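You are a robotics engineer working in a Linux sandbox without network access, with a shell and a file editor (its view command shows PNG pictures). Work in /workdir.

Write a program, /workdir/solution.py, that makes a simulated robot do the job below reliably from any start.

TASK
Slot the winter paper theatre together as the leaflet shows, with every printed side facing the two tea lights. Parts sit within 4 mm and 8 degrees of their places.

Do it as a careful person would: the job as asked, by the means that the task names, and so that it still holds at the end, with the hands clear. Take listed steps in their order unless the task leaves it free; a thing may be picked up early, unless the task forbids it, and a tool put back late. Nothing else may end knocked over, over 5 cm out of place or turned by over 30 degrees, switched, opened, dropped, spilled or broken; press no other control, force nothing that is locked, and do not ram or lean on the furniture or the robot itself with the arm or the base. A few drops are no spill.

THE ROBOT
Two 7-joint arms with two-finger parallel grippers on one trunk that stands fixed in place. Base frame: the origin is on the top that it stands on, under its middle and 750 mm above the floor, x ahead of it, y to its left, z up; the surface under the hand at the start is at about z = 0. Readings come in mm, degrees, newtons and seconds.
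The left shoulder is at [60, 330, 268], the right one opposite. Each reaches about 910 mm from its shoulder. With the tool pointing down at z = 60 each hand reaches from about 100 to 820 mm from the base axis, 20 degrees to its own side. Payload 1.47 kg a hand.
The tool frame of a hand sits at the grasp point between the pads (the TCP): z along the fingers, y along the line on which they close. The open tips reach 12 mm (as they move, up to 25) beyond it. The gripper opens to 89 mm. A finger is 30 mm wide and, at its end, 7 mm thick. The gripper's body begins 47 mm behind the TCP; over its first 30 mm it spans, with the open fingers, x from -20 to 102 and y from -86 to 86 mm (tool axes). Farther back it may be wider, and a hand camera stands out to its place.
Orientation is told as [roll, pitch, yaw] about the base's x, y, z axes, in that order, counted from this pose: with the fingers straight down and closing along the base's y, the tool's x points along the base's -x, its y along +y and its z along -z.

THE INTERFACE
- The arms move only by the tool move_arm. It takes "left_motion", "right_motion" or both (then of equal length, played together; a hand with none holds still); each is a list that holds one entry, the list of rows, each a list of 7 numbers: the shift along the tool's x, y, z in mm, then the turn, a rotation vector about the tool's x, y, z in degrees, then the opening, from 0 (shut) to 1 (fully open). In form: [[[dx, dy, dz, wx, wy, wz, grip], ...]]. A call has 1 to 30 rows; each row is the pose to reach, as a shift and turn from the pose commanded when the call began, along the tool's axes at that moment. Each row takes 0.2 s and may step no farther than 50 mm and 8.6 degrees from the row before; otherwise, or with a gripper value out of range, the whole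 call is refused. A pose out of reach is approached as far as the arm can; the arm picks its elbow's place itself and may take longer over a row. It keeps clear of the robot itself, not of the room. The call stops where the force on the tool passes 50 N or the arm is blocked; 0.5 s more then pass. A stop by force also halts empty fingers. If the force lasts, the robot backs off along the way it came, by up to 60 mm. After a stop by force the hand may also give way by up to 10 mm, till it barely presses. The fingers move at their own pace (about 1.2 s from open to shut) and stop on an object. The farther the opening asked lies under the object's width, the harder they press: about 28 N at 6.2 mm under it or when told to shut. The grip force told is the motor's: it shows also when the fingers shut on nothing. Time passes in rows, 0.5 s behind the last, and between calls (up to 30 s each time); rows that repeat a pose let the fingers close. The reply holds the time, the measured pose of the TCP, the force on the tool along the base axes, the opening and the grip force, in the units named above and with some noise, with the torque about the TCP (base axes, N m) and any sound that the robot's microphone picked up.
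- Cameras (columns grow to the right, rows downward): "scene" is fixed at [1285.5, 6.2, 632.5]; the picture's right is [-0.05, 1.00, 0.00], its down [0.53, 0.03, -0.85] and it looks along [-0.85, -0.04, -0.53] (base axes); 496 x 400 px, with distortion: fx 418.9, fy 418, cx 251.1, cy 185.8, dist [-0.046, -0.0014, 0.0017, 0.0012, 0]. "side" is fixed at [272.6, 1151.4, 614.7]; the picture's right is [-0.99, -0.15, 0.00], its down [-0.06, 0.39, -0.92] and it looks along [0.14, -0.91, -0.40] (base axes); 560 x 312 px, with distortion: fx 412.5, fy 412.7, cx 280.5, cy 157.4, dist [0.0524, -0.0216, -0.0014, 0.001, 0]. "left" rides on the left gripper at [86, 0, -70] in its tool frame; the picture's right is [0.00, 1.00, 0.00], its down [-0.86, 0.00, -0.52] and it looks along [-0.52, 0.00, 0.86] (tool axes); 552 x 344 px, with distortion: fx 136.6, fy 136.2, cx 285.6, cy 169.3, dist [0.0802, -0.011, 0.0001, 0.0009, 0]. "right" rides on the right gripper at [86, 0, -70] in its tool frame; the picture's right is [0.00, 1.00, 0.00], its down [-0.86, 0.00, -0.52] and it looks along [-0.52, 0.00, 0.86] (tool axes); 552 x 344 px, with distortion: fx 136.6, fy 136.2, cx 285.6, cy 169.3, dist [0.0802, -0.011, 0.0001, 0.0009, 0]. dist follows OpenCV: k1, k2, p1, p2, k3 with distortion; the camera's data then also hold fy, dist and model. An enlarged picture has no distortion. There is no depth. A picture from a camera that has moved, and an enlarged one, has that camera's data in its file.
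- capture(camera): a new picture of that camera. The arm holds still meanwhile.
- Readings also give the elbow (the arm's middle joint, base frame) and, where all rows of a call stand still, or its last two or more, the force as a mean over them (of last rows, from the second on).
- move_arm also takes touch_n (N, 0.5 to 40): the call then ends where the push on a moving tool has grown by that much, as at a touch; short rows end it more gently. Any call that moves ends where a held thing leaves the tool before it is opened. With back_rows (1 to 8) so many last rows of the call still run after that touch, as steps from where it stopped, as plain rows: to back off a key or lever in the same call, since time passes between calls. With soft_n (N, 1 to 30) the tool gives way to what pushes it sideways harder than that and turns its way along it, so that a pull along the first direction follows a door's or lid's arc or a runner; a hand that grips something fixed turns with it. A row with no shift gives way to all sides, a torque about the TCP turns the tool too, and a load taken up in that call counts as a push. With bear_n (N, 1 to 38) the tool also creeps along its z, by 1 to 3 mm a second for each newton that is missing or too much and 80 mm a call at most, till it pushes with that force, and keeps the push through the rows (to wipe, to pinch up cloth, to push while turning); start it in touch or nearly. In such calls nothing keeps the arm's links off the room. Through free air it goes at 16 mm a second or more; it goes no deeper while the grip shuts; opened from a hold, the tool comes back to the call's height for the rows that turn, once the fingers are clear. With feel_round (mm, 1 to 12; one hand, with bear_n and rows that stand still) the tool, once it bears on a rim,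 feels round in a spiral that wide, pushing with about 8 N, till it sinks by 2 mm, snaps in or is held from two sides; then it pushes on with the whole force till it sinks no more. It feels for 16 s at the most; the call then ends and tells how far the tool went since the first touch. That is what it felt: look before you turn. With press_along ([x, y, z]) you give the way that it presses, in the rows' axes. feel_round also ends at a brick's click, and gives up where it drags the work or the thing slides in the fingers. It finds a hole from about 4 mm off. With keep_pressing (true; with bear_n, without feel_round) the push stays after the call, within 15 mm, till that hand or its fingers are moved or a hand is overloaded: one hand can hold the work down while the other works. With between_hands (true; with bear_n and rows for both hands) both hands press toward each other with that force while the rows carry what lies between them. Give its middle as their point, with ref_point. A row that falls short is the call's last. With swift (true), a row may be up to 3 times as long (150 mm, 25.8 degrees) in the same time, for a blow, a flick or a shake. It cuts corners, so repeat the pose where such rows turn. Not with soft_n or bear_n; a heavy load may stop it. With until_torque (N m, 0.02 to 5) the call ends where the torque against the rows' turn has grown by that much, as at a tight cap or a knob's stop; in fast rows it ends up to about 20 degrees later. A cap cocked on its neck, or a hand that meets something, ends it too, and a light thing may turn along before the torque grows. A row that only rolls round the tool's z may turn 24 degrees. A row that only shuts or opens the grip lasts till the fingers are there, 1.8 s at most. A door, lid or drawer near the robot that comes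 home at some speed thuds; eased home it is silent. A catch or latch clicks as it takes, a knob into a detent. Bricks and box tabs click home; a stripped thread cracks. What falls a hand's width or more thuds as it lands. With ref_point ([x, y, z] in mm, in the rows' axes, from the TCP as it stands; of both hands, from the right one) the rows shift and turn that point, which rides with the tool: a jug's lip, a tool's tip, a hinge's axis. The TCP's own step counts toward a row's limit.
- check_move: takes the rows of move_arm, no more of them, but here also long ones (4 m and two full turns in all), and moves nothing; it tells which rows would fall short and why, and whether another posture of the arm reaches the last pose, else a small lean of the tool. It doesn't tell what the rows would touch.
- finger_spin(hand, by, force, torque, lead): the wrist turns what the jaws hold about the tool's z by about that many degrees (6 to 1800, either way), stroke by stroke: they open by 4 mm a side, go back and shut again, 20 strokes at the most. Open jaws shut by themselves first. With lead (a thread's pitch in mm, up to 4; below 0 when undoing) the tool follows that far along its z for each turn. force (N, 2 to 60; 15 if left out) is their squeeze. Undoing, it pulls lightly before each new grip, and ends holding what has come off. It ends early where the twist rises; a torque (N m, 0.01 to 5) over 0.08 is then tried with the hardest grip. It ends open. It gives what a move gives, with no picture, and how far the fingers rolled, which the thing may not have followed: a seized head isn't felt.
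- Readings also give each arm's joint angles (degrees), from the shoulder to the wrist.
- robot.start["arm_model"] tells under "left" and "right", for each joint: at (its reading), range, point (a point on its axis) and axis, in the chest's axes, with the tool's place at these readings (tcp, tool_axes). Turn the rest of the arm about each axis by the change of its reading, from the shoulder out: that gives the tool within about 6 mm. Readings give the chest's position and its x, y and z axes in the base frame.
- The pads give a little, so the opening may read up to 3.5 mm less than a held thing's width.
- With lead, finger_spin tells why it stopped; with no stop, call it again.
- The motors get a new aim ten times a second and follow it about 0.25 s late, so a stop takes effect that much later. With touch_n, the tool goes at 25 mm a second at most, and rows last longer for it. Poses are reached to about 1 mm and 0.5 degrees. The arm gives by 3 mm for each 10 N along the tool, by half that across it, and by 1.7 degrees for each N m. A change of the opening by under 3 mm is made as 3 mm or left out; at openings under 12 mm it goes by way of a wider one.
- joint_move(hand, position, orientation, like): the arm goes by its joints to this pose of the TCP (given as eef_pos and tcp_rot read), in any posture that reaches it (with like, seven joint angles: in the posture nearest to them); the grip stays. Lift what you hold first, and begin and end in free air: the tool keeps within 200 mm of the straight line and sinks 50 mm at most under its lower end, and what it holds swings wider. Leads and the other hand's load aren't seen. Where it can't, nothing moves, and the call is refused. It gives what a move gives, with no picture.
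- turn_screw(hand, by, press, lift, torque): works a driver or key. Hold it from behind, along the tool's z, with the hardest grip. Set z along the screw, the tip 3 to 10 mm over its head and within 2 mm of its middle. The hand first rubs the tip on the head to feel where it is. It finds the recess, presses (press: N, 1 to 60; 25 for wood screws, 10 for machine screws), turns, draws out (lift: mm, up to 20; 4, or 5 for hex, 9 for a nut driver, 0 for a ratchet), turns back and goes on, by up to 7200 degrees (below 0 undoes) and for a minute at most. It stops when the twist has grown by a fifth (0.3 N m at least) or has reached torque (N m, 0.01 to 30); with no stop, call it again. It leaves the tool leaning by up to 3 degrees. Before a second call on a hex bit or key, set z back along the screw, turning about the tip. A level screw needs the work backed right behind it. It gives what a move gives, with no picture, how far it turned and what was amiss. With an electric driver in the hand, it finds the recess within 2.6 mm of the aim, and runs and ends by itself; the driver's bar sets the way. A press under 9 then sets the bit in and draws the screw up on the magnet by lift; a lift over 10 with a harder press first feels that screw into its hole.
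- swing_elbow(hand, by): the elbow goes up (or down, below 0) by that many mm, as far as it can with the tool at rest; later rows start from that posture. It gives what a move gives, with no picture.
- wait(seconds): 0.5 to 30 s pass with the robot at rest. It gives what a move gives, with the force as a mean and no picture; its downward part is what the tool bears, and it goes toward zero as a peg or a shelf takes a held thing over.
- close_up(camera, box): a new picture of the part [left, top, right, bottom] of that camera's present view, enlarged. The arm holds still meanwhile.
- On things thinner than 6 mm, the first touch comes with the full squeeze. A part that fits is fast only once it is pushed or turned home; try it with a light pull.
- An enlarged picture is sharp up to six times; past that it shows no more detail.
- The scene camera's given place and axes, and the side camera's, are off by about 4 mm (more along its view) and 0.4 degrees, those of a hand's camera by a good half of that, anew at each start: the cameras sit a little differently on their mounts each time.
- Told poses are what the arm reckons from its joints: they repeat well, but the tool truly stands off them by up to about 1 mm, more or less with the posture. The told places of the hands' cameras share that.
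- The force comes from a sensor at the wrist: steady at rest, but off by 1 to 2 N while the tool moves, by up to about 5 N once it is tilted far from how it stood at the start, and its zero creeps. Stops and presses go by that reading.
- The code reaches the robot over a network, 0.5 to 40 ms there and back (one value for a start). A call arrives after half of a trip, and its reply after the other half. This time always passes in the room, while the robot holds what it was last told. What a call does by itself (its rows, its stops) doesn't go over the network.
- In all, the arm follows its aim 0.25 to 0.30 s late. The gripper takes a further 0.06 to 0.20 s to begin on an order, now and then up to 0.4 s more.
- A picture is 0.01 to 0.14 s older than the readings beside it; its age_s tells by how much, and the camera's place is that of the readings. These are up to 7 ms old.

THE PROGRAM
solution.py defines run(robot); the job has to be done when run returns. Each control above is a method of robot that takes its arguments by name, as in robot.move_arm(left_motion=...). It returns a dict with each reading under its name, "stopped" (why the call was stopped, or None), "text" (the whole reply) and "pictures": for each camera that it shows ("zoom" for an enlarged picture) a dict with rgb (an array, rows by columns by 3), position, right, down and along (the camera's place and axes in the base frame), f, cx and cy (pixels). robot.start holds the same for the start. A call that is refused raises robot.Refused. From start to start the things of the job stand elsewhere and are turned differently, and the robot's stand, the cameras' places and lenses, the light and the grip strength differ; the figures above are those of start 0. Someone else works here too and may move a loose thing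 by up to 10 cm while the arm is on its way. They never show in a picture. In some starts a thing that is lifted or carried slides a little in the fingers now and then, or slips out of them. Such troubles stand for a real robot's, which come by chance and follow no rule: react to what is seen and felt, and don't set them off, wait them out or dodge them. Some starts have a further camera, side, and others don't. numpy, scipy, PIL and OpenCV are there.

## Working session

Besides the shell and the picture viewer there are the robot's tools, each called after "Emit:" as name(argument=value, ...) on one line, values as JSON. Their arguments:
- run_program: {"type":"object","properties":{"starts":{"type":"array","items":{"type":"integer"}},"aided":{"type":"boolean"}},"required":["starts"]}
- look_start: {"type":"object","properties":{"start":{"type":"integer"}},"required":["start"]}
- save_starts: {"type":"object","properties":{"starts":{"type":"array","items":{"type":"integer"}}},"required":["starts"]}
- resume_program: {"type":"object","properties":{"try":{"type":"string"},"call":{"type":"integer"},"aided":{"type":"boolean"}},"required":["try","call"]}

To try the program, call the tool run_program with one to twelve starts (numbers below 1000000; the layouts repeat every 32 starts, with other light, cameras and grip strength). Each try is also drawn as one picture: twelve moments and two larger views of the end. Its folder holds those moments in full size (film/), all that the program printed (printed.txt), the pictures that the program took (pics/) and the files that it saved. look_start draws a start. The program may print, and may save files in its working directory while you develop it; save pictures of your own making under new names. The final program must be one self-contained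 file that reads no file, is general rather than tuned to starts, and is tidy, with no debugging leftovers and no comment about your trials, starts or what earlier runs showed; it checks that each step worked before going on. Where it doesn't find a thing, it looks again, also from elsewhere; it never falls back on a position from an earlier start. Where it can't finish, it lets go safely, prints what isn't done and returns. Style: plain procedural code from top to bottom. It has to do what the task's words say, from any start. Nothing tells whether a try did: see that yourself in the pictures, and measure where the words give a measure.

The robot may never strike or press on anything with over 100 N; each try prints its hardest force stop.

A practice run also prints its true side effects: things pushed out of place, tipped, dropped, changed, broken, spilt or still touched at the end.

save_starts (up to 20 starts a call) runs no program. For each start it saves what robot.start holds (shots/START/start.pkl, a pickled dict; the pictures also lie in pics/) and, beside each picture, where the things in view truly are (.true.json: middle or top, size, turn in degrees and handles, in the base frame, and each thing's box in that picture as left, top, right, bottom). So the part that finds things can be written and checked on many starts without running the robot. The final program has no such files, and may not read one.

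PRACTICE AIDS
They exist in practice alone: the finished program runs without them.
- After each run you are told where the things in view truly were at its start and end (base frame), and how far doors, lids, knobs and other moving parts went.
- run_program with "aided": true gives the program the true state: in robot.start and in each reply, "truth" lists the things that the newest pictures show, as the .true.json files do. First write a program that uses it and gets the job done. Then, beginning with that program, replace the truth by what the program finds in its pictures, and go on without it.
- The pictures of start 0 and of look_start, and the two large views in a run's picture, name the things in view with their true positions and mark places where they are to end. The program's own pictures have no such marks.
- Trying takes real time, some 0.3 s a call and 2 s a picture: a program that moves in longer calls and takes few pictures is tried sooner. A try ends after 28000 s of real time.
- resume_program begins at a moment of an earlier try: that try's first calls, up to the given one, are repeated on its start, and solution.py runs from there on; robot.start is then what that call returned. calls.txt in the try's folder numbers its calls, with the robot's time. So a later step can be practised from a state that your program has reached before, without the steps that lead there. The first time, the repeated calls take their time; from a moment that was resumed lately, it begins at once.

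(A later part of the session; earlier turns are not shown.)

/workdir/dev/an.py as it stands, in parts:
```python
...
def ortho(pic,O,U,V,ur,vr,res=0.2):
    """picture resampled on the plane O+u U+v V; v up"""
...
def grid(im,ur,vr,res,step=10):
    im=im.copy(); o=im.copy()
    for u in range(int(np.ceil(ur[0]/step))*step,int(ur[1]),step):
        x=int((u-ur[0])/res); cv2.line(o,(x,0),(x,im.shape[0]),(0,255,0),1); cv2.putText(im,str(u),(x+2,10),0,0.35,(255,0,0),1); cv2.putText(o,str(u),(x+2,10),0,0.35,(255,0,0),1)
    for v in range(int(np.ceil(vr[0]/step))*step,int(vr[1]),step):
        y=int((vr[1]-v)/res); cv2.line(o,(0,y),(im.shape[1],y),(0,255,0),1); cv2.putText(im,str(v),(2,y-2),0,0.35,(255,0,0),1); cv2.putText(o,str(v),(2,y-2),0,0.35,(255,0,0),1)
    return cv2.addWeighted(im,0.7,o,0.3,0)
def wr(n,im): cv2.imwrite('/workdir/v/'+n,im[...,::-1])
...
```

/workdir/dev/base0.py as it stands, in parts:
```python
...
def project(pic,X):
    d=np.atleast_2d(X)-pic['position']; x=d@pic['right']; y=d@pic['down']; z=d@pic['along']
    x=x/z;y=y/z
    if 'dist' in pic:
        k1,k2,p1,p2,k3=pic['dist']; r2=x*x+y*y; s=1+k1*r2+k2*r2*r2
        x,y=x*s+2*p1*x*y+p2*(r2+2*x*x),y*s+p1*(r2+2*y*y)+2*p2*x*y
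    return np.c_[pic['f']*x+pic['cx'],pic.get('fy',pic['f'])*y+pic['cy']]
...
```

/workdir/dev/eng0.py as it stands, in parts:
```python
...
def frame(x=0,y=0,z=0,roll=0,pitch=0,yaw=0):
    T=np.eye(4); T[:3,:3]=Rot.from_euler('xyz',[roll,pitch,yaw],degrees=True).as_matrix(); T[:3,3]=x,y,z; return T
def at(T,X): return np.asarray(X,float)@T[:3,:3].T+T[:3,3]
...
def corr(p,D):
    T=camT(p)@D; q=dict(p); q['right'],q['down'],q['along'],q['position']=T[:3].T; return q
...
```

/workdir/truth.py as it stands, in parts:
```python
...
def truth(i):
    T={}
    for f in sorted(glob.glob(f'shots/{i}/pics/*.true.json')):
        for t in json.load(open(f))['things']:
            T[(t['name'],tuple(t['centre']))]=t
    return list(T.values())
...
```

```bash
cd /workdir && cat dev/an.py dev/eng0.py dev/cal1.py truth.py mont.py; ls runs runs/011_start3 v | head -120
```

```text
import sys; sys.path.insert(0,'/workdir/dev')
from base0 import *
def ortho(pic,O,U,V,ur,vr,res=0.2):
    """picture resampled on the plane O+u U+v V; v up"""
    us=np.arange(ur[0],ur[1],res)+res/2; vs=np.arange(vr[1],vr[0],-res)-res/2
    uu,vv=np.meshgrid(us,vs); X=np.array(O)+uu[...,None]*np.array(U)+vv[...,None]*np.array(V)
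    p=project(pic,X.reshape(-1,3)).reshape(*uu.shape,2).astype(np.float32)
    im=cv2.remap(pic['rgb'],p[...,0],p[...,1],cv2.INTER_CUBIC)
    H,W=pic['rgb'].shape[:2]
    ok=(p[...,0]>1)&(p[...,0]<W-2)&(p[...,1]>1)&(p[...,1]<H-2)
    return im,ok
def grid(im,ur,vr,res,step=10):
    im=im.copy(); o=im.copy()
    for u in range(int(np.ceil(ur[0]/step))*step,int(ur[1]),step):
        x=int((u-ur[0])/res); cv2.line(o,(x,0),(x,im.shape[0]),(0,255,0),1); cv2.putText(im,str(u),(x+2,10),0,0.35,(255,0,0),1); cv2.putText(o,str(u),(x+2,10),0,0.35,(255,0,0),1)
    for v in range(int(np.ceil(vr[0]/step))*step,int(vr[1]),step):
        y=int((vr[1]-v)/res); cv2.line(o,(0,y),(im.shape[1],y),(0,255,0),1); cv2.putText(im,str(v),(2,y-2),0,0.35,(255,0,0),1); cv2.putText(o,str(v),(2,y-2),0,0.35,(255,0,0),1)
    return cv2.addWeighted(im,0.7,o,0.3,0)
def wr(n,im): cv2.imwrite('/workdir/v/'+n,im[...,::-1])
import json
def loadpic(p):
    j=json.load(open(p.replace('.png','.json'))); j={k:(np.array(v) if isinstance(v,list) else v) for k,v in j.items()}
    j['rgb']=cv2.imread(p)[...,::-1].copy(); return j
def ray(pic,u,v):
    x=(u-pic['cx'])/pic['f']; y=(v-pic['cy'])/pic.get('fy',pic['f'])
    if 'dist' in pic:
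        x,y=cv2.undistortPoints(np.array([[[x,y]]],float),np.eye(3),np.array(pic['dist']))[0,0]
    return x*pic['right']+y*pic['down']+pic['along']
def onz(pic,u,v,z):
    d=ray(pic,u,v); return pic['position']+d*(z-pic['position'][2])/d[2]
import sys; sys.path.insert(0,'/workdir/dev')
from an import *
from scipy.optimize import least_squares
def frame(x=0,y=0,z=0,roll=0,pitch=0,yaw=0):
    T=np.eye(4); T[:3,:3]=Rot.from_euler('xyz',[roll,pitch,yaw],degrees=True).as_matrix(); T[:3,3]=x,y,z; return T
def at(T,X): return np.asarray(X,float)@T[:3,:3].T+T[:3,3]
inv=np.linalg.inv
def camT(p):
    T=np.eye(4); T[:3,:3]=Rot.from_matrix(np.c_[p['right'],p['down'],p['along']]).as_matrix(); T[:3,3]=p['position']; return T
def corr(p,D):
    T=camT(p)@D; q=dict(p); q['right'],q['down'],q['along'],q['position']=T[:3].T; return q
LONG=[(0,y,150.6) for y in (85,55,25,-5,-35)]; SM=[(22,70,20.6),(-16,40,20.6),(26,10,20.6),(-40,-20,20.6),(0,-70,20.6)]
def slot_samples():
    P=[];N=[];I=[]
    for i,(x,y,L) in enumerate(LONG+SM):
        for s in(-1,1):
            for u in np.arange(-L/2+3,L/2-2,3): P.append([x+u,y+s*1.75,17]);N.append([0,s,0]);I.append((i,0,s))
            for u in (-.5,0,.5): P.append([x+s*L/2,y+u,17]);N.append([s,0,0]);I.append((i,1,s))
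    for s in(-1,1):
        for u in np.arange(-85,86,4): P.append([s*95,u,18]);N.append([s,0,0]);I.append((10,1,s));P.append([u,s*100,18]);N.append([0,s,0]);I.append((10,0,s))
    return np.array(P,float),np.array(N,float),np.array(I)
def measure(p,T,P,N,R,kind):
    uv=project(p,at(T,P)); t=project(p,at(T,P+np.cross(N,[0,0,1])*.1))-uv; t/=np.linalg.norm(t,axis=1)[:,None]; n=np.c_[t[:,1],-t[:,0]]
    sc=np.sum((project(p,at(T,P+N*.1))-uv)*n,1)*10; n*=np.sign(sc)[:,None]
    s=np.arange(-R-1,R+1.1,.5); im=p['rgb'].astype(np.float32); pr=0
    for j in(-1,0,1):
        q=(uv[:,None]+s[None,:,None]*n[:,None]+j*t[:,None]).astype(np.float32); pr=pr+cv2.remap(im,q[...,0],q[...,1],cv2.INTER_CUBIC)/3
    d=np.where(kind[:,None]==10,[[.7,0,-.7]],[[.577]*3]); g=np.einsum('ksc,kc->ks',pr[:,2:]-pr[:,:-2],d); g=np.pad(g,((0,0),(0,0)))
    k=np.clip(g[:,1:-1].argmax(1)+1,1,g.shape[1]-2); r=np.arange(len(k)); a,b,c=g[r,k-1],g[r,k],g[r,k+1]
    off=s[1:-1][k]+.5*np.clip((a-c)/(2*(a-2*b+c)-1e-6),-1,1)
    H,W=im.shape[:2]; ok=(b>np.where(kind==10,5,15))&(uv[:,0]>5)&(uv[:,0]<W-5)&(uv[:,1]>5)&(uv[:,1]<H-5)
    return uv+off[:,None]*n,n,ok,np.abs(sc)
def fit_stage(p,T):
    P,N,I=slot_samples()
    for R in(9,5,2,2):
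        q,n,ok,sc=measure(p,T,P,N,R,I[:,0])
        f=lambda d:(np.sum((q-project(p,at(T@frame(*d),P)))*n,1))
        r=least_squares(lambda d:f(d)[ok]*np.where(I[ok,0]==10,.3,1),np.zeros(6),loss='soft_l1',f_scale=.3); res=f(r.x)/sc; T=T@frame(*r.x)
    return T,res,ok,I
def calib(pics,Ts):
    C=np.array([[x,y,17] for x in(-75,75) for y in(-70,85)],float); S0=Ts[0]; y0=Rot.from_matrix(S0[:3,:3]).as_euler('xyz',degrees=True)[2]
    def f(v):
        S=frame(*v[6:9],0,0,v[9]); return np.concatenate([(at(camT(p)@frame(*v[:6])@inv(camT(p))@T,C)-at(S,C)).ravel()/.25 for p,T in zip(pics,Ts)]+[v[:3]/2.5,v[3:6]/.3,[v[8]/.5]])
    r=least_squares(f,np.r_[np.zeros(6),S0[:2,3],0,y0]); return r.x,r.fun
import sys,glob; sys.path.insert(0,'/workdir/dev')
from eng0 import *
D={}
for d,(x,y,yaw) in zip(sorted(glob.glob('runs/01[123]_*')),[(495,4,-96),(518,-61,-107),(495,4,-96)]):
  L=pickle.load(open(d+'/log.pkl','rb')); RES=[]
  for h in('right','left'):
    pics=[l['pic'] for l in L if l['tag']=='cal' and l['cam']==h]; Ts=[]
    for p in pics:
        T,res,ok,I=fit_stage(p,frame(x,y,0,0,0,yaw)); Ts.append(T)
        RES.append([[np.median(res[ok&(I==[i,a,s]).all(1)]) if (ok&(I==[i,a,s]).all(1)).any() else np.nan for a in(0,1) for s in(-1,1)] for i in range(11)])
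    v,f=calib(pics,Ts); print(d,h,v,'rms',(f[:-7]*.25).std().round(2)); D[d,h]=frame(*v[:6])
    l=[l for l in L if l['cam']==h][0]; TT=np.eye(4); TT[:3,3],TT[:3,:3]=l['pose']; print('   mount',(inv(TT)@camT(l['pic']))[:3].round(4).tolist())
  R=np.nanmean(RES,0); print(np.c_[(R[:,1]-R[:,0])/2,R[:,1]+R[:,0],(R[:,3]-R[:,2])/2,R[:,3]+R[:,2]].T)
pickle.dump(D,open('dev/D.pkl','wb'))
import json,glob,pickle,numpy as np
def truth(i):
    T={}
    for f in sorted(glob.glob(f'shots/{i}/pics/*.true.json')):
        for t in json.load(open(f))['things']:
            T[(t['name'],tuple(t['centre']))]=t
    return list(T.values())
def start(i): return pickle.load(open(f'shots/{i}/start.pkl','rb'))
import sys, cv2, numpy as np
# usage: mont.py out cols scale files...
out=sys.argv[1]; cols=int(sys.argv[2]); sc=float(sys.argv[3]); fs=sys.argv[4:]
ims=[cv2.imread(f) for f in fs]
ims=[cv2.resize(i,None,fx=sc,fy=sc,interpolation=cv2.INTER_CUBIC if sc>1 else cv2.INTER_AREA) for i in ims]
h=max(i.shape[0] for i in ims); w=max(i.shape[1] for i in ims)
rows=(len(ims)+cols-1)//cols
M=np.zeros((rows*h,cols*w,3),np.uint8)
for k,i in enumerate(ims):
    r,c=divmod(k,cols); M[r*h:r*h+i.shape[0],c*w:c*w+i.shape[1]]=i
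    cv2.putText(M,'/'.join(fs[k].split('/')[-3::2])[-28:],(c*w+3,r*h+12),0,0.4,(0,255,255),1)
cv2.imwrite(out,M)
runs:
001_start0
004_start0
005_start1
006_start0
007_start0
008_start0
009_start0
010_start3
011_start3
011_start35
011_start7

runs/011_start3:
calls.txt
film
film.png
log.pkl
pics
printed.txt
solution.py

v:
a.png
b.png
```

```bash
cd /workdir && sed -i 's/\[(495,4,-96),(518,-61,-107),(495,4,-96)\]/[(495,4,-96),(495,4,-96),(518,-61,-107)]/' dev/cal1.py && python dev/cal1.py; sed -n '/^def run/,$p' solution.py; cat runs/011_start3/printed.txt | head -40
```

```text
runs/011_start3 right [  1.1   -0.33  -1.03  -0.12  -0.08   0.27 494.37   5.53  -0.03 -96.31] rms 0.15
   mount [[-0.0014, -0.8556, -0.5177, 85.1478], [1.0, -0.0008, -0.0013, 0.3561], [0.0008, -0.5177, 0.8556, -70.1027]]
runs/011_start3 left [  0.38  -0.9    0.73   0.1   -0.43   0.04 494.34   4.41   0.04 -96.42] rms 0.27
   mount [[-0.0006, -0.8551, -0.5184, 85.64], [1.0, -0.0008, 0.0002, 0.0996], [-0.0006, -0.5184, 0.8551, -71.3999]]
[[-0.05 -0.04 -0.04 -0.02 -0.01 -0.04 -0.04 -0.04 -0.03  0.03  0.08]
 [-0.55 -0.47 -0.31 -0.31 -0.39 -0.51 -0.45 -0.39 -0.43 -0.62  0.55]
 [ 0.05  0.    0.02 -0.14 -0.22  0.01 -0.03  0.04 -0.15 -0.28  0.02]
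 [ 0.01 -0.13 -0.2   0.17  0.21 -0.36 -0.3  -0.36  0.08  0.28  0.87]]
runs/011_start35 right [  0.25  -1.61  -3.69   0.16   0.02   0.43 495.52   5.44  -0.08 -96.27] rms 0.16
   mount [[-0.0004, -0.8556, -0.5177, 85.341], [1.0, -0.0004, -0.0001, -0.1212], [-0.0001, -0.5177, 0.8556, -70.0982]]
runs/011_start35 left [  1.7    2.14   3.71   0.07   0.05  -0.03 494.82   3.27   0.12 -96.38] rms 0.19
   mount [[-0.0003, -0.8565, -0.5161, 85.585], [1.0, -0.0006, 0.0004, -0.0143], [-0.0007, -0.5161, 0.8565, -71.4511]]
[[-0.03 -0.03 -0.02  0.02  0.01 -0.04 -0.01  0.01 -0.01  0.02  0.04]
 [-0.3  -0.25 -0.11 -0.04 -0.09 -0.31 -0.18 -0.08 -0.1  -0.14  0.64]
 [ 0.03  0.02  0.03 -0.08 -0.19  0.02  0.01  0.01 -0.1  -0.17 -0.07]
 [ 0.01 -0.08 -0.06  0.08  0.35 -0.22 -0.12 -0.13 -0.08  0.13  0.83]]
runs/011_start7 right [  -1.39    1.73    2.04    0.09   -0.23   -0.11  517.86  -60.56    0.03 -107.02] rms 0.19
   mount [[-0.0002, -0.856, -0.517, 85.1833], [1.0, -0.0006, 0.0005, 0.5382], [-0.0007, -0.517, 0.856, -70.1473]]
runs/011_start7 left [  -0.97    0.11   -5.16   -0.04   -0.17    0.03  518.43  -60.59   -0.18 -107.17] rms 0.31
   mount [[0.001, -0.856, -0.517, 85.9648], [1.0, 0.0006, 0.0009, 0.0022], [-0.0005, -0.517, 0.856, -70.9506]]
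[[-0.01 -0.06 -0.01 -0.01 -0.   -0.05 -0.04 -0.01 -0.01  0.03  0.11]
 [-0.59 -0.56 -0.43 -0.36 -0.46 -0.63 -0.57 -0.4  -0.48 -0.65  0.53]
 [-0.05 -0.1  -0.02 -0.19 -0.23  0.03 -0.04 -0.   -0.09 -0.37  0.11]
 [ 0.03  0.19 -0.09  0.23  0.29 -0.36 -0.28 -0.3  -0.03  0.49  0.87]]
def run(robot):
    import builtins; global print; print=lambda *a:None
    begin(robot); S['model']=robot.start['arm_model']
    st=T('stage')[0]; c=np.array(st['centre'])+[0,0,9]
    jm('right',[360,-470,400],180); jm('left',[360,470,400],180)
    for h in('right','left'):
        a=az(h,c)
        for psi,off in((90,(0,0,0)),(180,(-30,50,0)),(270,(0,0,0)),(180,(0,-50,-30)),(135,(-40,0,40))):
            aim(h,c,a+psi,250,0,off); zoom(h,c,2.3,'cal')
        jm(h,[360,470 if h=='left' else -470,400],180); call('wait',seconds=1)
        p,R=pose(h); zoom(h,p+R@[0,0,0],3,'open'); LOG[-1]['w']=S['last'][h+'_grip_width']
        S[h+'g']=0; call('move_arm',**{h+'_motion':[[[0,0,0,0,0,0,0]]*8]}); p,R=pose(h); zoom(h,p+R@[0,0,-10],6,'shut'); LOG[-1]['w']=S['last'][h+'_grip_width']
        if h=='right':
            cc=np.array(T('curtain')[0]['centre']); y=T('curtain')[0]['yaw']; F=rz(y)
            o=cc+F@[30,-2.5,0]; o[2]=15
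            for yy in (y+180,y+90,y):
                aim(h,o,yy,380,10); zoom(h,o,2.6,'pan')
            jm('right',[360,-470,400],180)
    cc=np.array(T('cottage')[0]['centre']); y=T('cottage')[0]['yaw']; F=rz(y)
    o=cc+F@[35,0,0]; o[2]=15
    for yy in (y,y+90,y+180):
        aim(h,o,yy,330,10); zoom(h,o,2.4,'figtop')
    for t in ('cottage','deer','fox','snowman','sleigh','star'):
        X=np.array(T(t)[0]['centre'])
        aim(h,X,y+90,200,-22); zoom(h,X,6 if t!='star' else 4,t)
    X=X+F@[0,35,0]
    aim(h,X,y+90,220,-10); zoom(h,X,4,'moon')
    X=np.array(T('light')[0]['centre']); aim(h,X,y+90,200,-10); zoom(h,X,6,'light'); aim(h,X,y+90,200,15); zoom(h,X,6,'light')
    save()
```

View /workdir/start0/pics/000_scene.png

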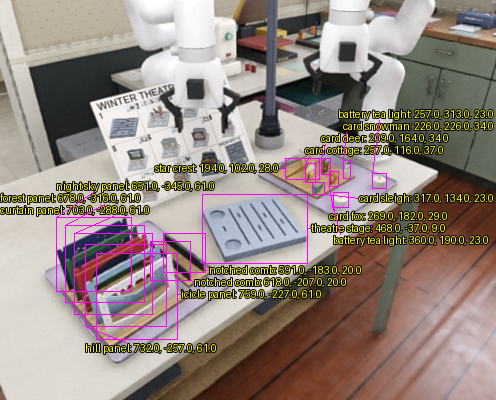

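```bash
cd /workdir && cat > dev/m1.py <<'E'
import sys; sys.path.insert(0,'/workdir/dev')
from eng0 import *
d='runs/011_start3'; L=pickle.load(open(d+'/log.pkl','rb'))
print([(l['tag'],l['cam'],l['pic']['rgb'].shape) for l in L])
def mont(ims,cols):
    h=max(i.shape[0] for i in ims); w=max(i.shape[1] for i in ims); rows=(len(ims)+cols-1)//cols
    M=np.zeros((rows*h,cols*w,3),np.uint8)
    for k,i in enumerate(ims): r,c=divmod(k,cols); M[r*h:r*h+i.shape[0],c*w:c*w+i.shape[1]]=i
    return M
wr('a.png',mont([l['pic']['rgb'] for l in L if l['tag'] in('pan','figtop')],2))
wr('b.png',mont([l['pic']['rgb'] for l in L if l['tag'] in('open','shut')],2))
E
python dev/m1.py
```

```text
[('cal', 'right', (347, 552, 3)), ('cal', 'right', (347, 552, 3)), ('cal', 'right', (347, 552, 3)), ('cal', 'right', (347, 552, 3)), ('cal', 'right', (347, 552, 3)), ('open', 'right', (347, 552, 3)), ('shut', 'right', (347, 552, 3)), ('pan', 'right', (347, 552, 3)), ('pan', 'right', (347, 552, 3)), ('pan', 'right', (347, 552, 3)), ('cal', 'left', (347, 552, 3)), ('cal', 'left', (347, 552, 3)), ('cal', 'left', (347, 552, 3)), ('cal', 'left', (347, 552, 3)), ('cal', 'left', (347, 552, 3)), ('open', 'left', (347, 552, 3)), ('shut', 'left', (347, 552, 3)), ('figtop', 'left', (347, 552, 3)), ('figtop', 'left', (347, 552, 3)), ('figtop', 'left', (347, 552, 3)), ('cottage', 'left', (347, 552, 3)), ('deer', 'left', (347, 552, 3)), ('fox', 'left', (347, 552, 3)), ('snowman', 'left', (347, 552, 3)), ('sleigh', 'left', (347, 552, 3)), ('star', 'left', (347, 552, 3)), ('moon', 'left', (347, 552, 3)), ('light', 'left', (347, 552, 3)), ('light', 'left', (347, 552, 3))]
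```

View /workdir/v/a.png

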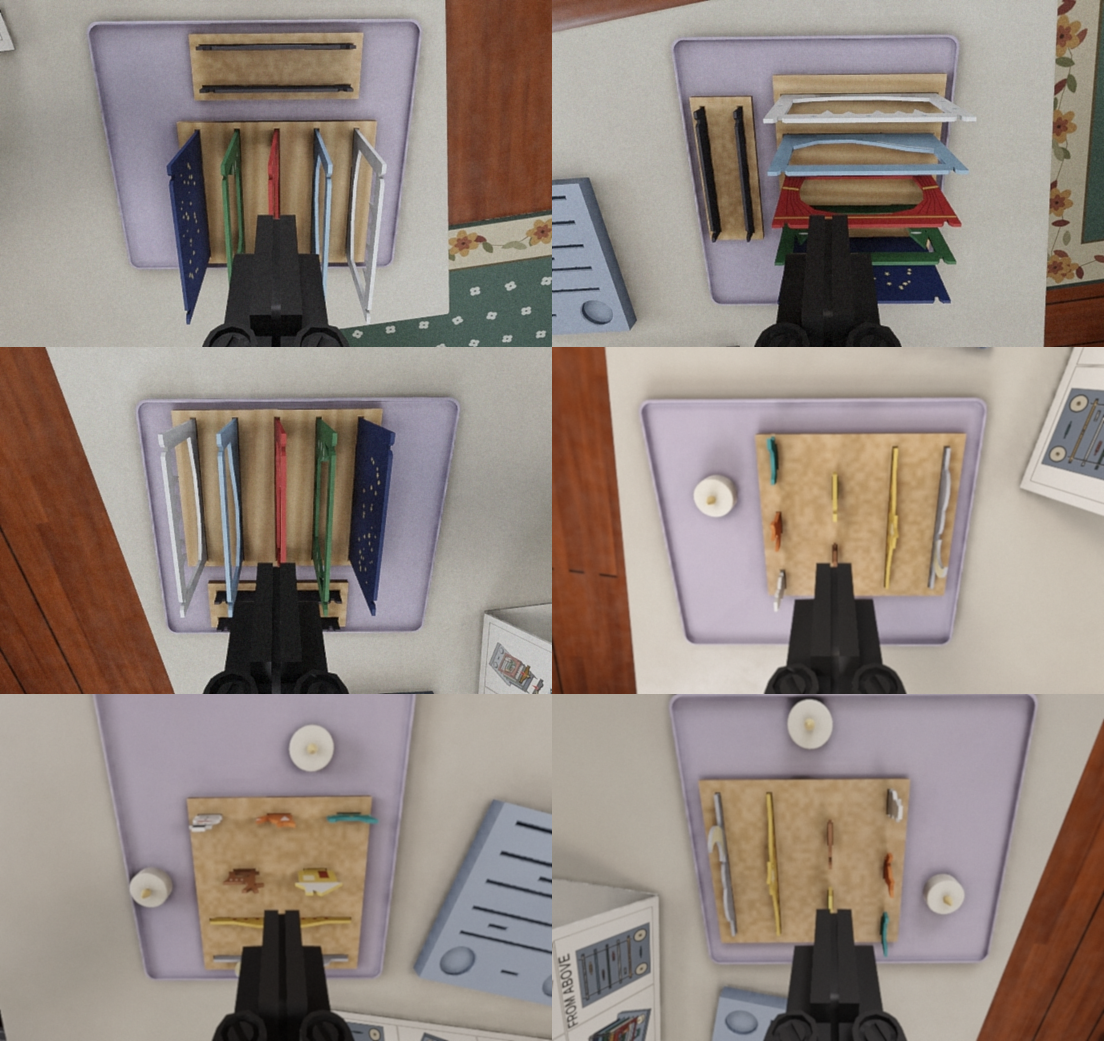

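View /workdir/v/b.png

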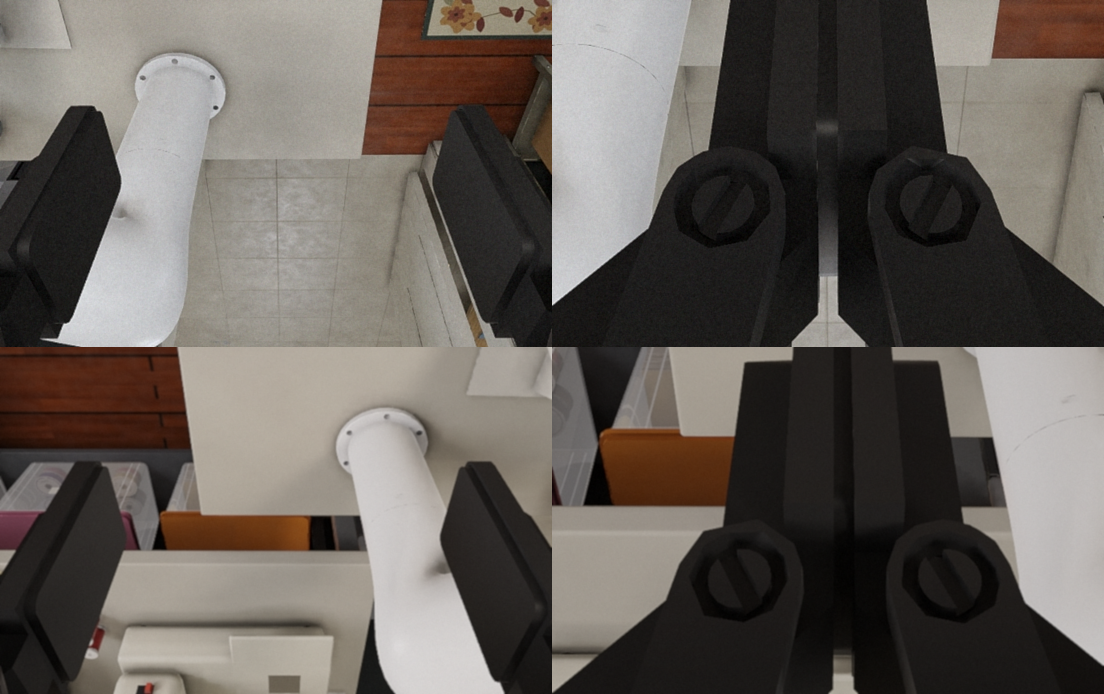

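```bash
cd /workdir && cat >> dev/an.py <<'E'
def mont(ims,cols):
    h=max(i.shape[0] for i in ims); w=max(i.shape[1] for i in ims); rows=(len(ims)+cols-1)//cols
    M=np.zeros((rows*h,cols*w,3),np.uint8)
    for k,i in enumerate(ims): r,c=divmod(k,cols); M[r*h:r*h+i.shape[0],c*w:c*w+i.shape[1]]=i
    return M
E
cat > dev/m1.py <<'E'
import sys; sys.path.insert(0,'/workdir/dev')
from eng0 import *
D=pickle.load(open('dev/D.pkl','rb'))
d='runs/011_start7'; L=pickle.load(open(d+'/log.pkl','rb'))
ims=[]
for tag,F,ur,vr in(('pan',frame(540,-411,0,0,0,92),(-130,220),(-190,190)),('figtop',frame(514,250,0,0,0,90),(-130,220),(-190,190))):
  for l in [l for l in L if l['tag']==tag][:2]:
    p=corr(l['pic'],D[d,l['cam']]); im,ok=ortho(p,at(F,[0,0,15]),F[:3,0],F[:3,1],ur,vr,.6); ims.append(grid(im,ur,vr,.6,20))
wr('a.png',mont(ims,2))
E
python dev/m1.py
```

```text
(no output)
```

View /workdir/v/a.png

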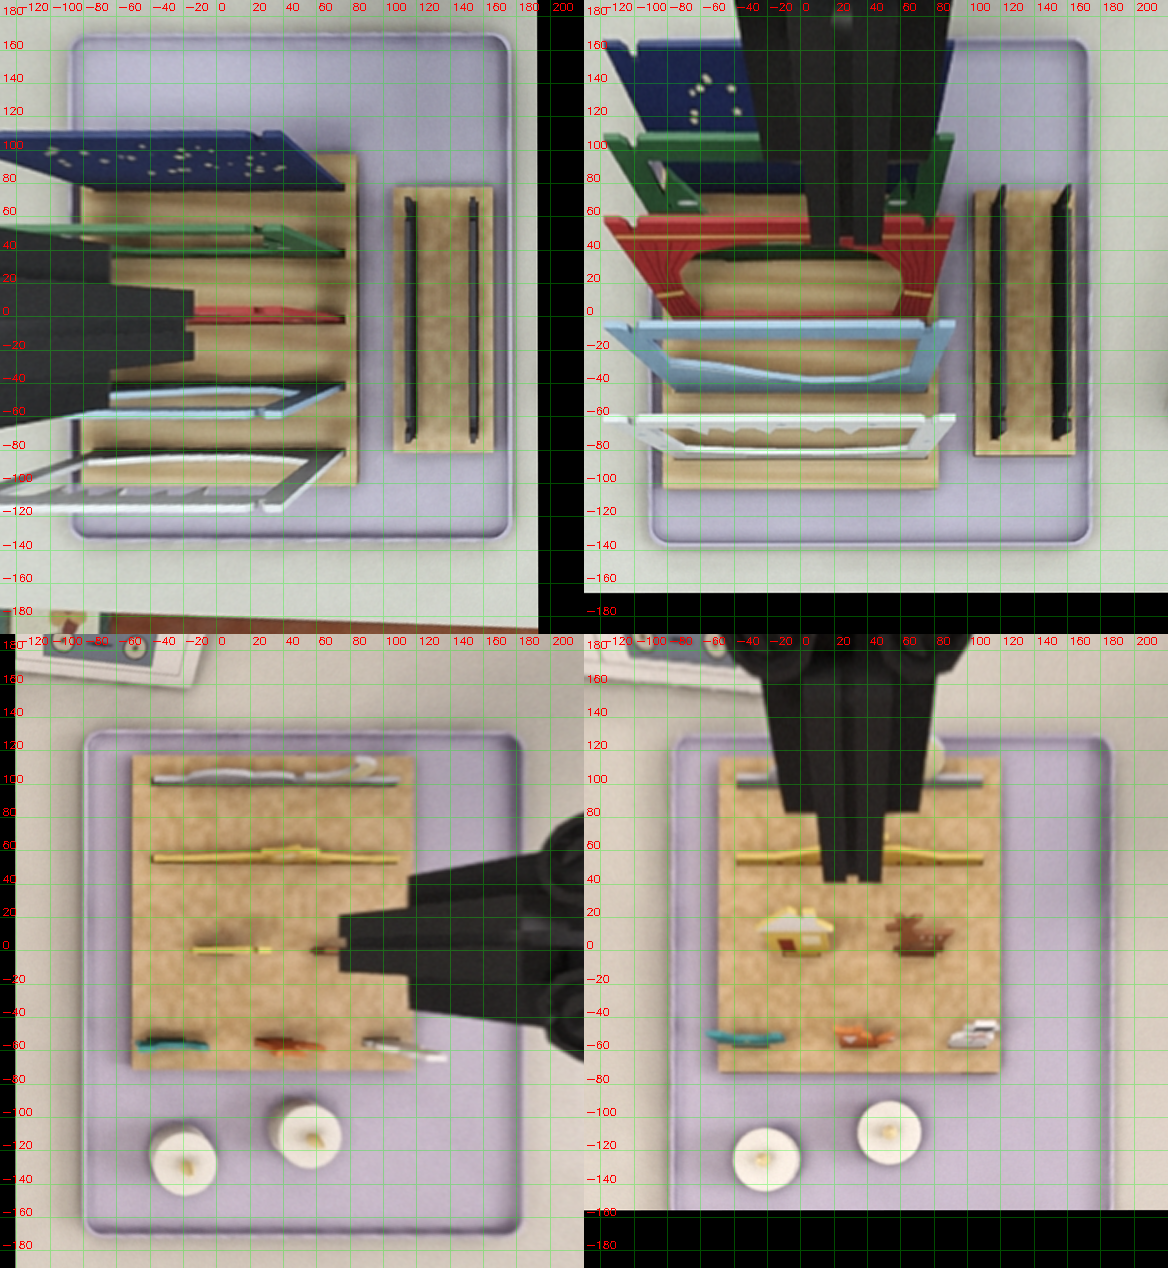

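```bash
cd /workdir && python mont.py v/a.png 5 0.62 $(for i in $(seq 0 19); do ls shots/$i/pics/*scene.png | head -1; done); ls shots/0 shots/0/pics; python -c "
from truth import *
for t in truth(3): print(t)"
```

```text
shots/0:
pics
start.pkl

shots/0/pics:
000_left.json
000_left.png
000_left.true.json
000_right.json
000_right.png
000_right.true.json
000_scene.json
000_scene.png
000_scene.true.json
000_side.json
000_side.png
000_side.true.json
{'name': 'theatre stage', 'centre': [495.0, 4.0, 9.0], 'size': [190.0, 200.0, 18.0], 'yaw': -96.0, 'tilt': 0, 'foot_top_z': [0.0, 18.0], 'box': [245, 166, 343, 211]}
{'name': 'curtain panel', 'centre': [540.0, -392.0, 61.0], 'size': [150.0, 3.0, 112.0], 'yaw': 80.0, 'tilt': 3, 'foot_top_z': [5.0, 117.0], 'box': [235, 105, 238, 145]}
{'name': 'icicle panel', 'centre': [621.0, -406.0, 61.0], 'size': [150.0, 3.0, 112.0], 'yaw': 80.0, 'tilt': 0, 'foot_top_z': [5.0, 117.0], 'box': [209, 105, 213, 149]}
{'name': 'forest panel', 'centre': [502.0, -385.0, 61.0], 'size': [150.0, 3.0, 112.0], 'yaw': 80.0, 'tilt': 0, 'foot_top_z': [5.0, 117.0], 'box': [245, 104, 251, 144]}
{'name': 'hill panel', 'centre': [581.0, -399.0, 61.0], 'size': [150.0, 3.0, 112.0], 'yaw': 80.0, 'tilt': 0, 'foot_top_z': [5.0, 117.0], 'box': [222, 105, 225, 145]}
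{'name': 'night sky panel', 'centre': [463.0, -378.0, 61.0], 'size': [150.0, 3.0, 112.0], 'yaw': 80.0, 'tilt': 0, 'foot_top_z': [5.0, 117.0], 'box': [257, 104, 264, 146]}
{'name': 'card cottage', 'centre': [515.0, 245.0, 37.0], 'size': [42.0, 3.0, 64.0], 'yaw': 98.0, 'tilt': 0, 'foot_top_z': [5.0, 69.0], 'box': [318, 208, 332, 238]}
{'name': 'card deer', 'centre': [505.0, 313.0, 34.0], 'size': [38.0, 3.0, 58.0], 'yaw': 98.0, 'tilt': 0, 'foot_top_z': [5.0, 63.0], 'box': [339, 224, 353, 257]}
{'name': 'card fox', 'centre': [563.0, 291.0, 29.0], 'size': [33.0, 3.0, 48.0], 'yaw': 98.0, 'tilt': 0, 'foot_top_z': [5.0, 53.0], 'box': [304, 228, 316, 255]}
{'name': 'card snowman', 'centre': [554.0, 352.0, 34.0], 'size': [24.0, 3.0, 57.0], 'yaw': 98.0, 'tilt': 0, 'foot_top_z': [5.0, 62.0], 'box': [324, 244, 334, 276]}
{'name': 'card sleigh', 'centre': [573.0, 225.0, 23.0], 'size': [42.0, 3.0, 35.0], 'yaw': 98.0, 'tilt': 0, 'foot_top_z': [5.0, 40.0], 'box': [286, 217, 297, 237]}
{'name': 'notched comb', 'centre': [562.0, -277.0, 20.0], 'size': [140.0, 3.0, 30.0], 'yaw': 170.0, 'tilt': 0, 'foot_top_z': [5.0, 35.0], 'box': [215, 144, 261, 152]}
{'name': 'battery tea light', 'centre': [475.0, 406.0, 23.0], 'size': [37.0, 37.0, 35.0], 'yaw': -108.0, 'tilt': 0, 'foot_top_z': [5.0, 40.0], 'box': [378, 267, 403, 294]}
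{'name': 'notched comb', 'centre': [568.0, -240.0, 20.0], 'size': [140.0, 3.0, 30.0], 'yaw': 170.0, 'tilt': 0, 'foot_top_z': [5.0, 35.0], 'box': [215, 148, 263, 157]}
{'name': 'battery tea light', 'centre': [626.0, 269.0, 23.0], 'size': [37.0, 37.0, 35.0], 'yaw': 155.0, 'tilt': 0, 'foot_top_z': [5.0, 40.0], 'box': [261, 238, 282, 261]}
{'name': 'star crest', 'centre': [455.0, 272.0, 28.0], 'size': [146.0, 3.0, 45.0], 'yaw': 98.0, 'tilt': 0, 'foot_top_z': [5.0, 50.0], 'box': [336, 217, 386, 258]}
```

View /workdir/v/a.png

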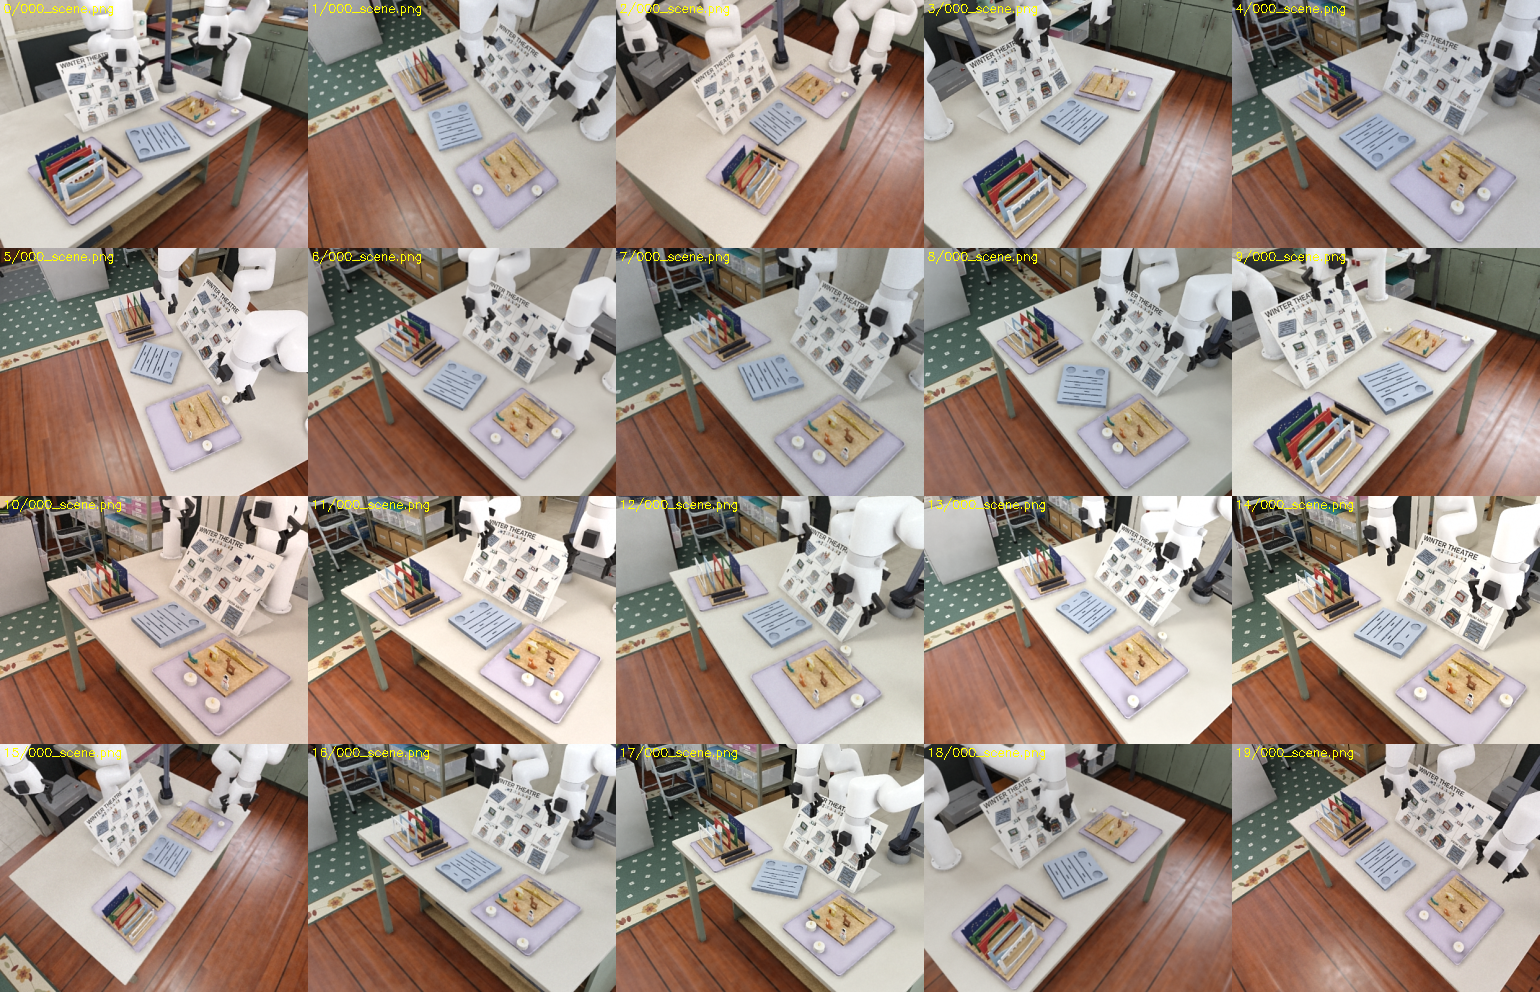

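```bash
cd /workdir && cat > dev/m2.py <<'E'
import sys; sys.path.insert(0,'/workdir/dev')
from eng0 import *
D=pickle.load(open('dev/D.pkl','rb'))
def meas(p,X,Tn,N,R,d,thr):
    uv=project(p,X); t=project(p,X+Tn*.1)-uv; t/=np.linalg.norm(t,axis=1)[:,None]; n=np.c_[t[:,1],-t[:,0]]
    sc=np.sum((project(p,X+N*.1)-uv)*n,1)*10; n*=np.sign(sc)[:,None]
    s=np.arange(-R-1,R+1.1,.5); im=p['rgb'].astype(np.float32); pr=0
    for j in(-2,-1,0,1,2):
        q=(uv[:,None]+s[None,:,None]*n[:,None]+j*t[:,None]).astype(np.float32); pr=pr+cv2.remap(im,q[...,0],q[...,1],cv2.INTER_CUBIC)/5
    g=(pr[:,2:]-pr[:,:-2])@d
    k=np.clip(g[:,1:-1].argmax(1)+1,1,g.shape[1]-2); r=np.arange(len(k)); a,b,c=g[r,k-1],g[r,k],g[r,k+1]
    off=s[1:-1][k]+.5*np.clip((a-c)/(2*(a-2*b+c)-1e-6),-1,1)
    H,W=im.shape[:2]; ok=(b>thr)&(uv[:,0]>5)&(uv[:,0]<W-5)&(uv[:,1]>5)&(uv[:,1]<H-5)
    return uv+off[:,None]*n,n,ok,np.abs(sc)
def rect(b,z):
    x0,x1,y0,y1=b; P=[];N=[];I=[]
    for i,(a,c,n) in enumerate((((x0,y0),(x0,y1),(-1,0)),((x1,y0),(x1,y1),(1,0)),((x0,y0),(x1,y0),(0,-1)),((x0,y1),(x1,y1),(0,1)))):
        for u in np.linspace(.08,.92,30): P.append([*(np.array(a)*(1-u)+np.array(c)*u),z]);N.append([*n,0]);I.append(i)
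    return np.array(P),np.array(N,float),np.array(I)
TR={'runs/011_start3':((540,-392,80),(515,245,98)),'runs/011_start35':((540,-392,80),(515,245,98)),'runs/011_start7':((540,-411,92),(514,250,90))}
for k,tag,boxes in((0,'pan',[[-83,83,-100,100],[105,165,-80,80]]),(1,'figtop',[[-50,118,-72,116]])):
    V=[]
    for j,d in enumerate(TR):
        V+=[(j,corr(l['pic'],D[d,l['cam']])) for l in pickle.load(open(d+'/log.pkl','rb')) if l['tag']==tag]
    F0=[frame(*TR[d][k][:2],0,0,0,TR[d][k][2]) for d in TR]
    if k==0: F0=[F@frame(0,-2.4) for F in F0]
    v=np.r_[np.zeros(9),12,np.ravel(boxes)].astype(float); nb=len(boxes)
    def geo(v,j,p):
        F=F0[j]@frame(v[3*j],v[3*j+1],0,0,0,v[3*j+2]); A=[rect(v[10+4*b:14+4*b],v[9]) for b in range(nb)]
        P,N=np.vstack([a[0] for a in A]),np.vstack([a[1] for a in A]); I=np.concatenate([a[2]+4*b for b,a in enumerate(A)])
        X=at(F,P); N=N@F[:3,:3].T; return X,N,I,np.sum((p['position']-X)*N,1)<10
    for R in(6,4,2,2):
        M=[]
        for j,p in V:
            X,N,I,far=geo(v,j,p); q,n,ok,sc=meas(p,X,np.cross(N,[0,0,1]),N,R,np.array([-.7,0,.7]),10); M.append((q,n,ok&far,sc))
        def f(v): return np.concatenate([(np.sum((q-project(p,geo(v,j,p)[0]))*n,1)/sc)[ok] for (j,p),(q,n,ok,sc) in zip(V,M)]+[v[:9]*.5])
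        r=least_squares(f,v,loss='cauchy',f_scale=.4); v=r.x
    print(tag,v,'med res',np.median(abs(r.fun)))
    for (j,p),(q,n,ok,sc) in zip(V,M):
        X,N,I,far=geo(v,j,p); e=np.sum((q-project(p,X))*n,1)/sc; print(j,[(round(float(np.median(e[ok&(I==i)])),2),int((ok&(I==i)).sum())) if (ok&(I==i)).sum()>3 else None for i in range(4*nb)])
E
python dev/m2.py
```

```text
pan [  0.93   0.66   0.09  -0.03  -1.22   0.22  -1.25  -0.02   0.05  12.86 -82.17  84.15 -99.87 100.45 106.78 167.26 -79.89  80.35] med res 0.14770509328774137
0 [(-0.1, 7), None, (-0.29, 25), None, (-0.06, 30), (-0.09, 30), (-0.21, 30), (0.35, 30)]
0 [(0.05, 7), (0.08, 12), None, None, None, (0.09, 12), None, (-0.24, 23)]
0 [None, (-0.14, 15), (0.24, 26), None, None, None, (0.2, 30), (-0.2, 30)]
1 [(0.4, 8), None, (-0.03, 27), (-0.02, 4), (0.17, 30), (-0.35, 30), (0.13, 30), (0.04, 30)]
1 [(-0.16, 10), (0.4, 13), None, None, None, (0.36, 30), None, (0.09, 26)]
1 [None, (0.78, 23), (0.03, 26), None, None, None, (-0.02, 30), (0.01, 30)]
2 [(-0.41, 7), None, (-0.13, 25), None, (-0.08, 30), (0.04, 30), (-0.09, 30), (0.15, 30)]
2 [(0.29, 9), (0.04, 13), None, None, None, (0.03, 30), None, (-0.73, 24)]
2 [None, (-0.32, 15), (0.14, 26), None, None, None, (0.01, 30), (-0.13, 30)]
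figtop [  0.39   0.7    0.28  -0.26  -0.21   0.14  -0.08  -0.21  -0.1   11.38 -50.28 120.91 -72.03 119.09] med res 0.2606239358764158
0 [None, (-0.51, 21), (0.25, 30), (-0.33, 27)]
0 [(-0.11, 27), (0.25, 28), None, (0.38, 9)]
0 [(0.76, 19), None, (-0.82, 30), (1.0, 26)]
1 [None, (0.56, 13), (-0.2, 30), (0.22, 28)]
1 [(0.11, 29), (-0.05, 29), None, (0.68, 10)]
1 [(-0.03, 14), None, (0.3, 30), (-0.51, 27)]
2 [None, (-0.3, 20), (0.15, 30), (-0.43, 27)]
2 [(-0.05, 29), (0.02, 29), None, (-0.15, 8)]
2 [(-0.16, 21), None, (-0.26, 30), (0.27, 27)]
```

```bash
cd /workdir && cat > dev/m3.py <<'E'
import sys; sys.path.insert(0,'/workdir/dev')
from eng0 import *
D=pickle.load(open('dev/D.pkl','rb'))
d='runs/011_start35'; L=pickle.load(open(d+'/log.pkl','rb'))
F=frame(515,245,0,0,0,98)@frame(-.26,-.21,0,0,0,.14)@frame(35.3,23.5)
POS=dict(cottage=(-35,-23.5),deer=(33,-23.5),fox=(3,-78.5),snowman=(65,-78.5),sleigh=(-64,-78.5),star=(0,31.5),moon=(0,78.5))
ims=[];big=[]
for l in L:
    if l['tag'] in POS:
        x,y=POS[l['tag']]; p=corr(l['pic'],D[d,l['cam']]); w=30 if l['tag'] not in('star','moon') else 85
        ur=(int(x-w),int(x+w)); vr=(0,75 if w==30 else 60); res=.2 if w==30 else .2
        im,ok=ortho(p,at(F,[0,y-1.5,0]),F[:3,0],F[:3,2],ur,vr,res); (ims if w==30 else big).append(grid(im,ur,vr,res,10))
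a=mont(ims,5); b=mont(big,2); W=max(a.shape[1],b.shape[1])
wr('a.png',np.vstack([np.pad(i,((0,0),(0,W-i.shape[1]),(0,0))) for i in(a,b)]))
L=pickle.load(open('runs/006_start0/log.pkl','rb')); print([(l['tag'],l['cam']) for l in L])
wr('b.png',cv2.resize(mont([l['pic']['rgb'] for l in L if l['cam']=='scene'],4),None,fx=.7,fy=.7,interpolation=cv2.INTER_AREA))
E
python dev/m3.py
```

```text
Traceback (most recent call last):
  File "/workdir/dev/m3.py", line 15, in <module>
    L=pickle.load(open('runs/006_start0/log.pkl','rb')); print([(l['tag'],l['cam']) for l in L])
                                                                          ~^^^^^^^
KeyError: 'cam'
```

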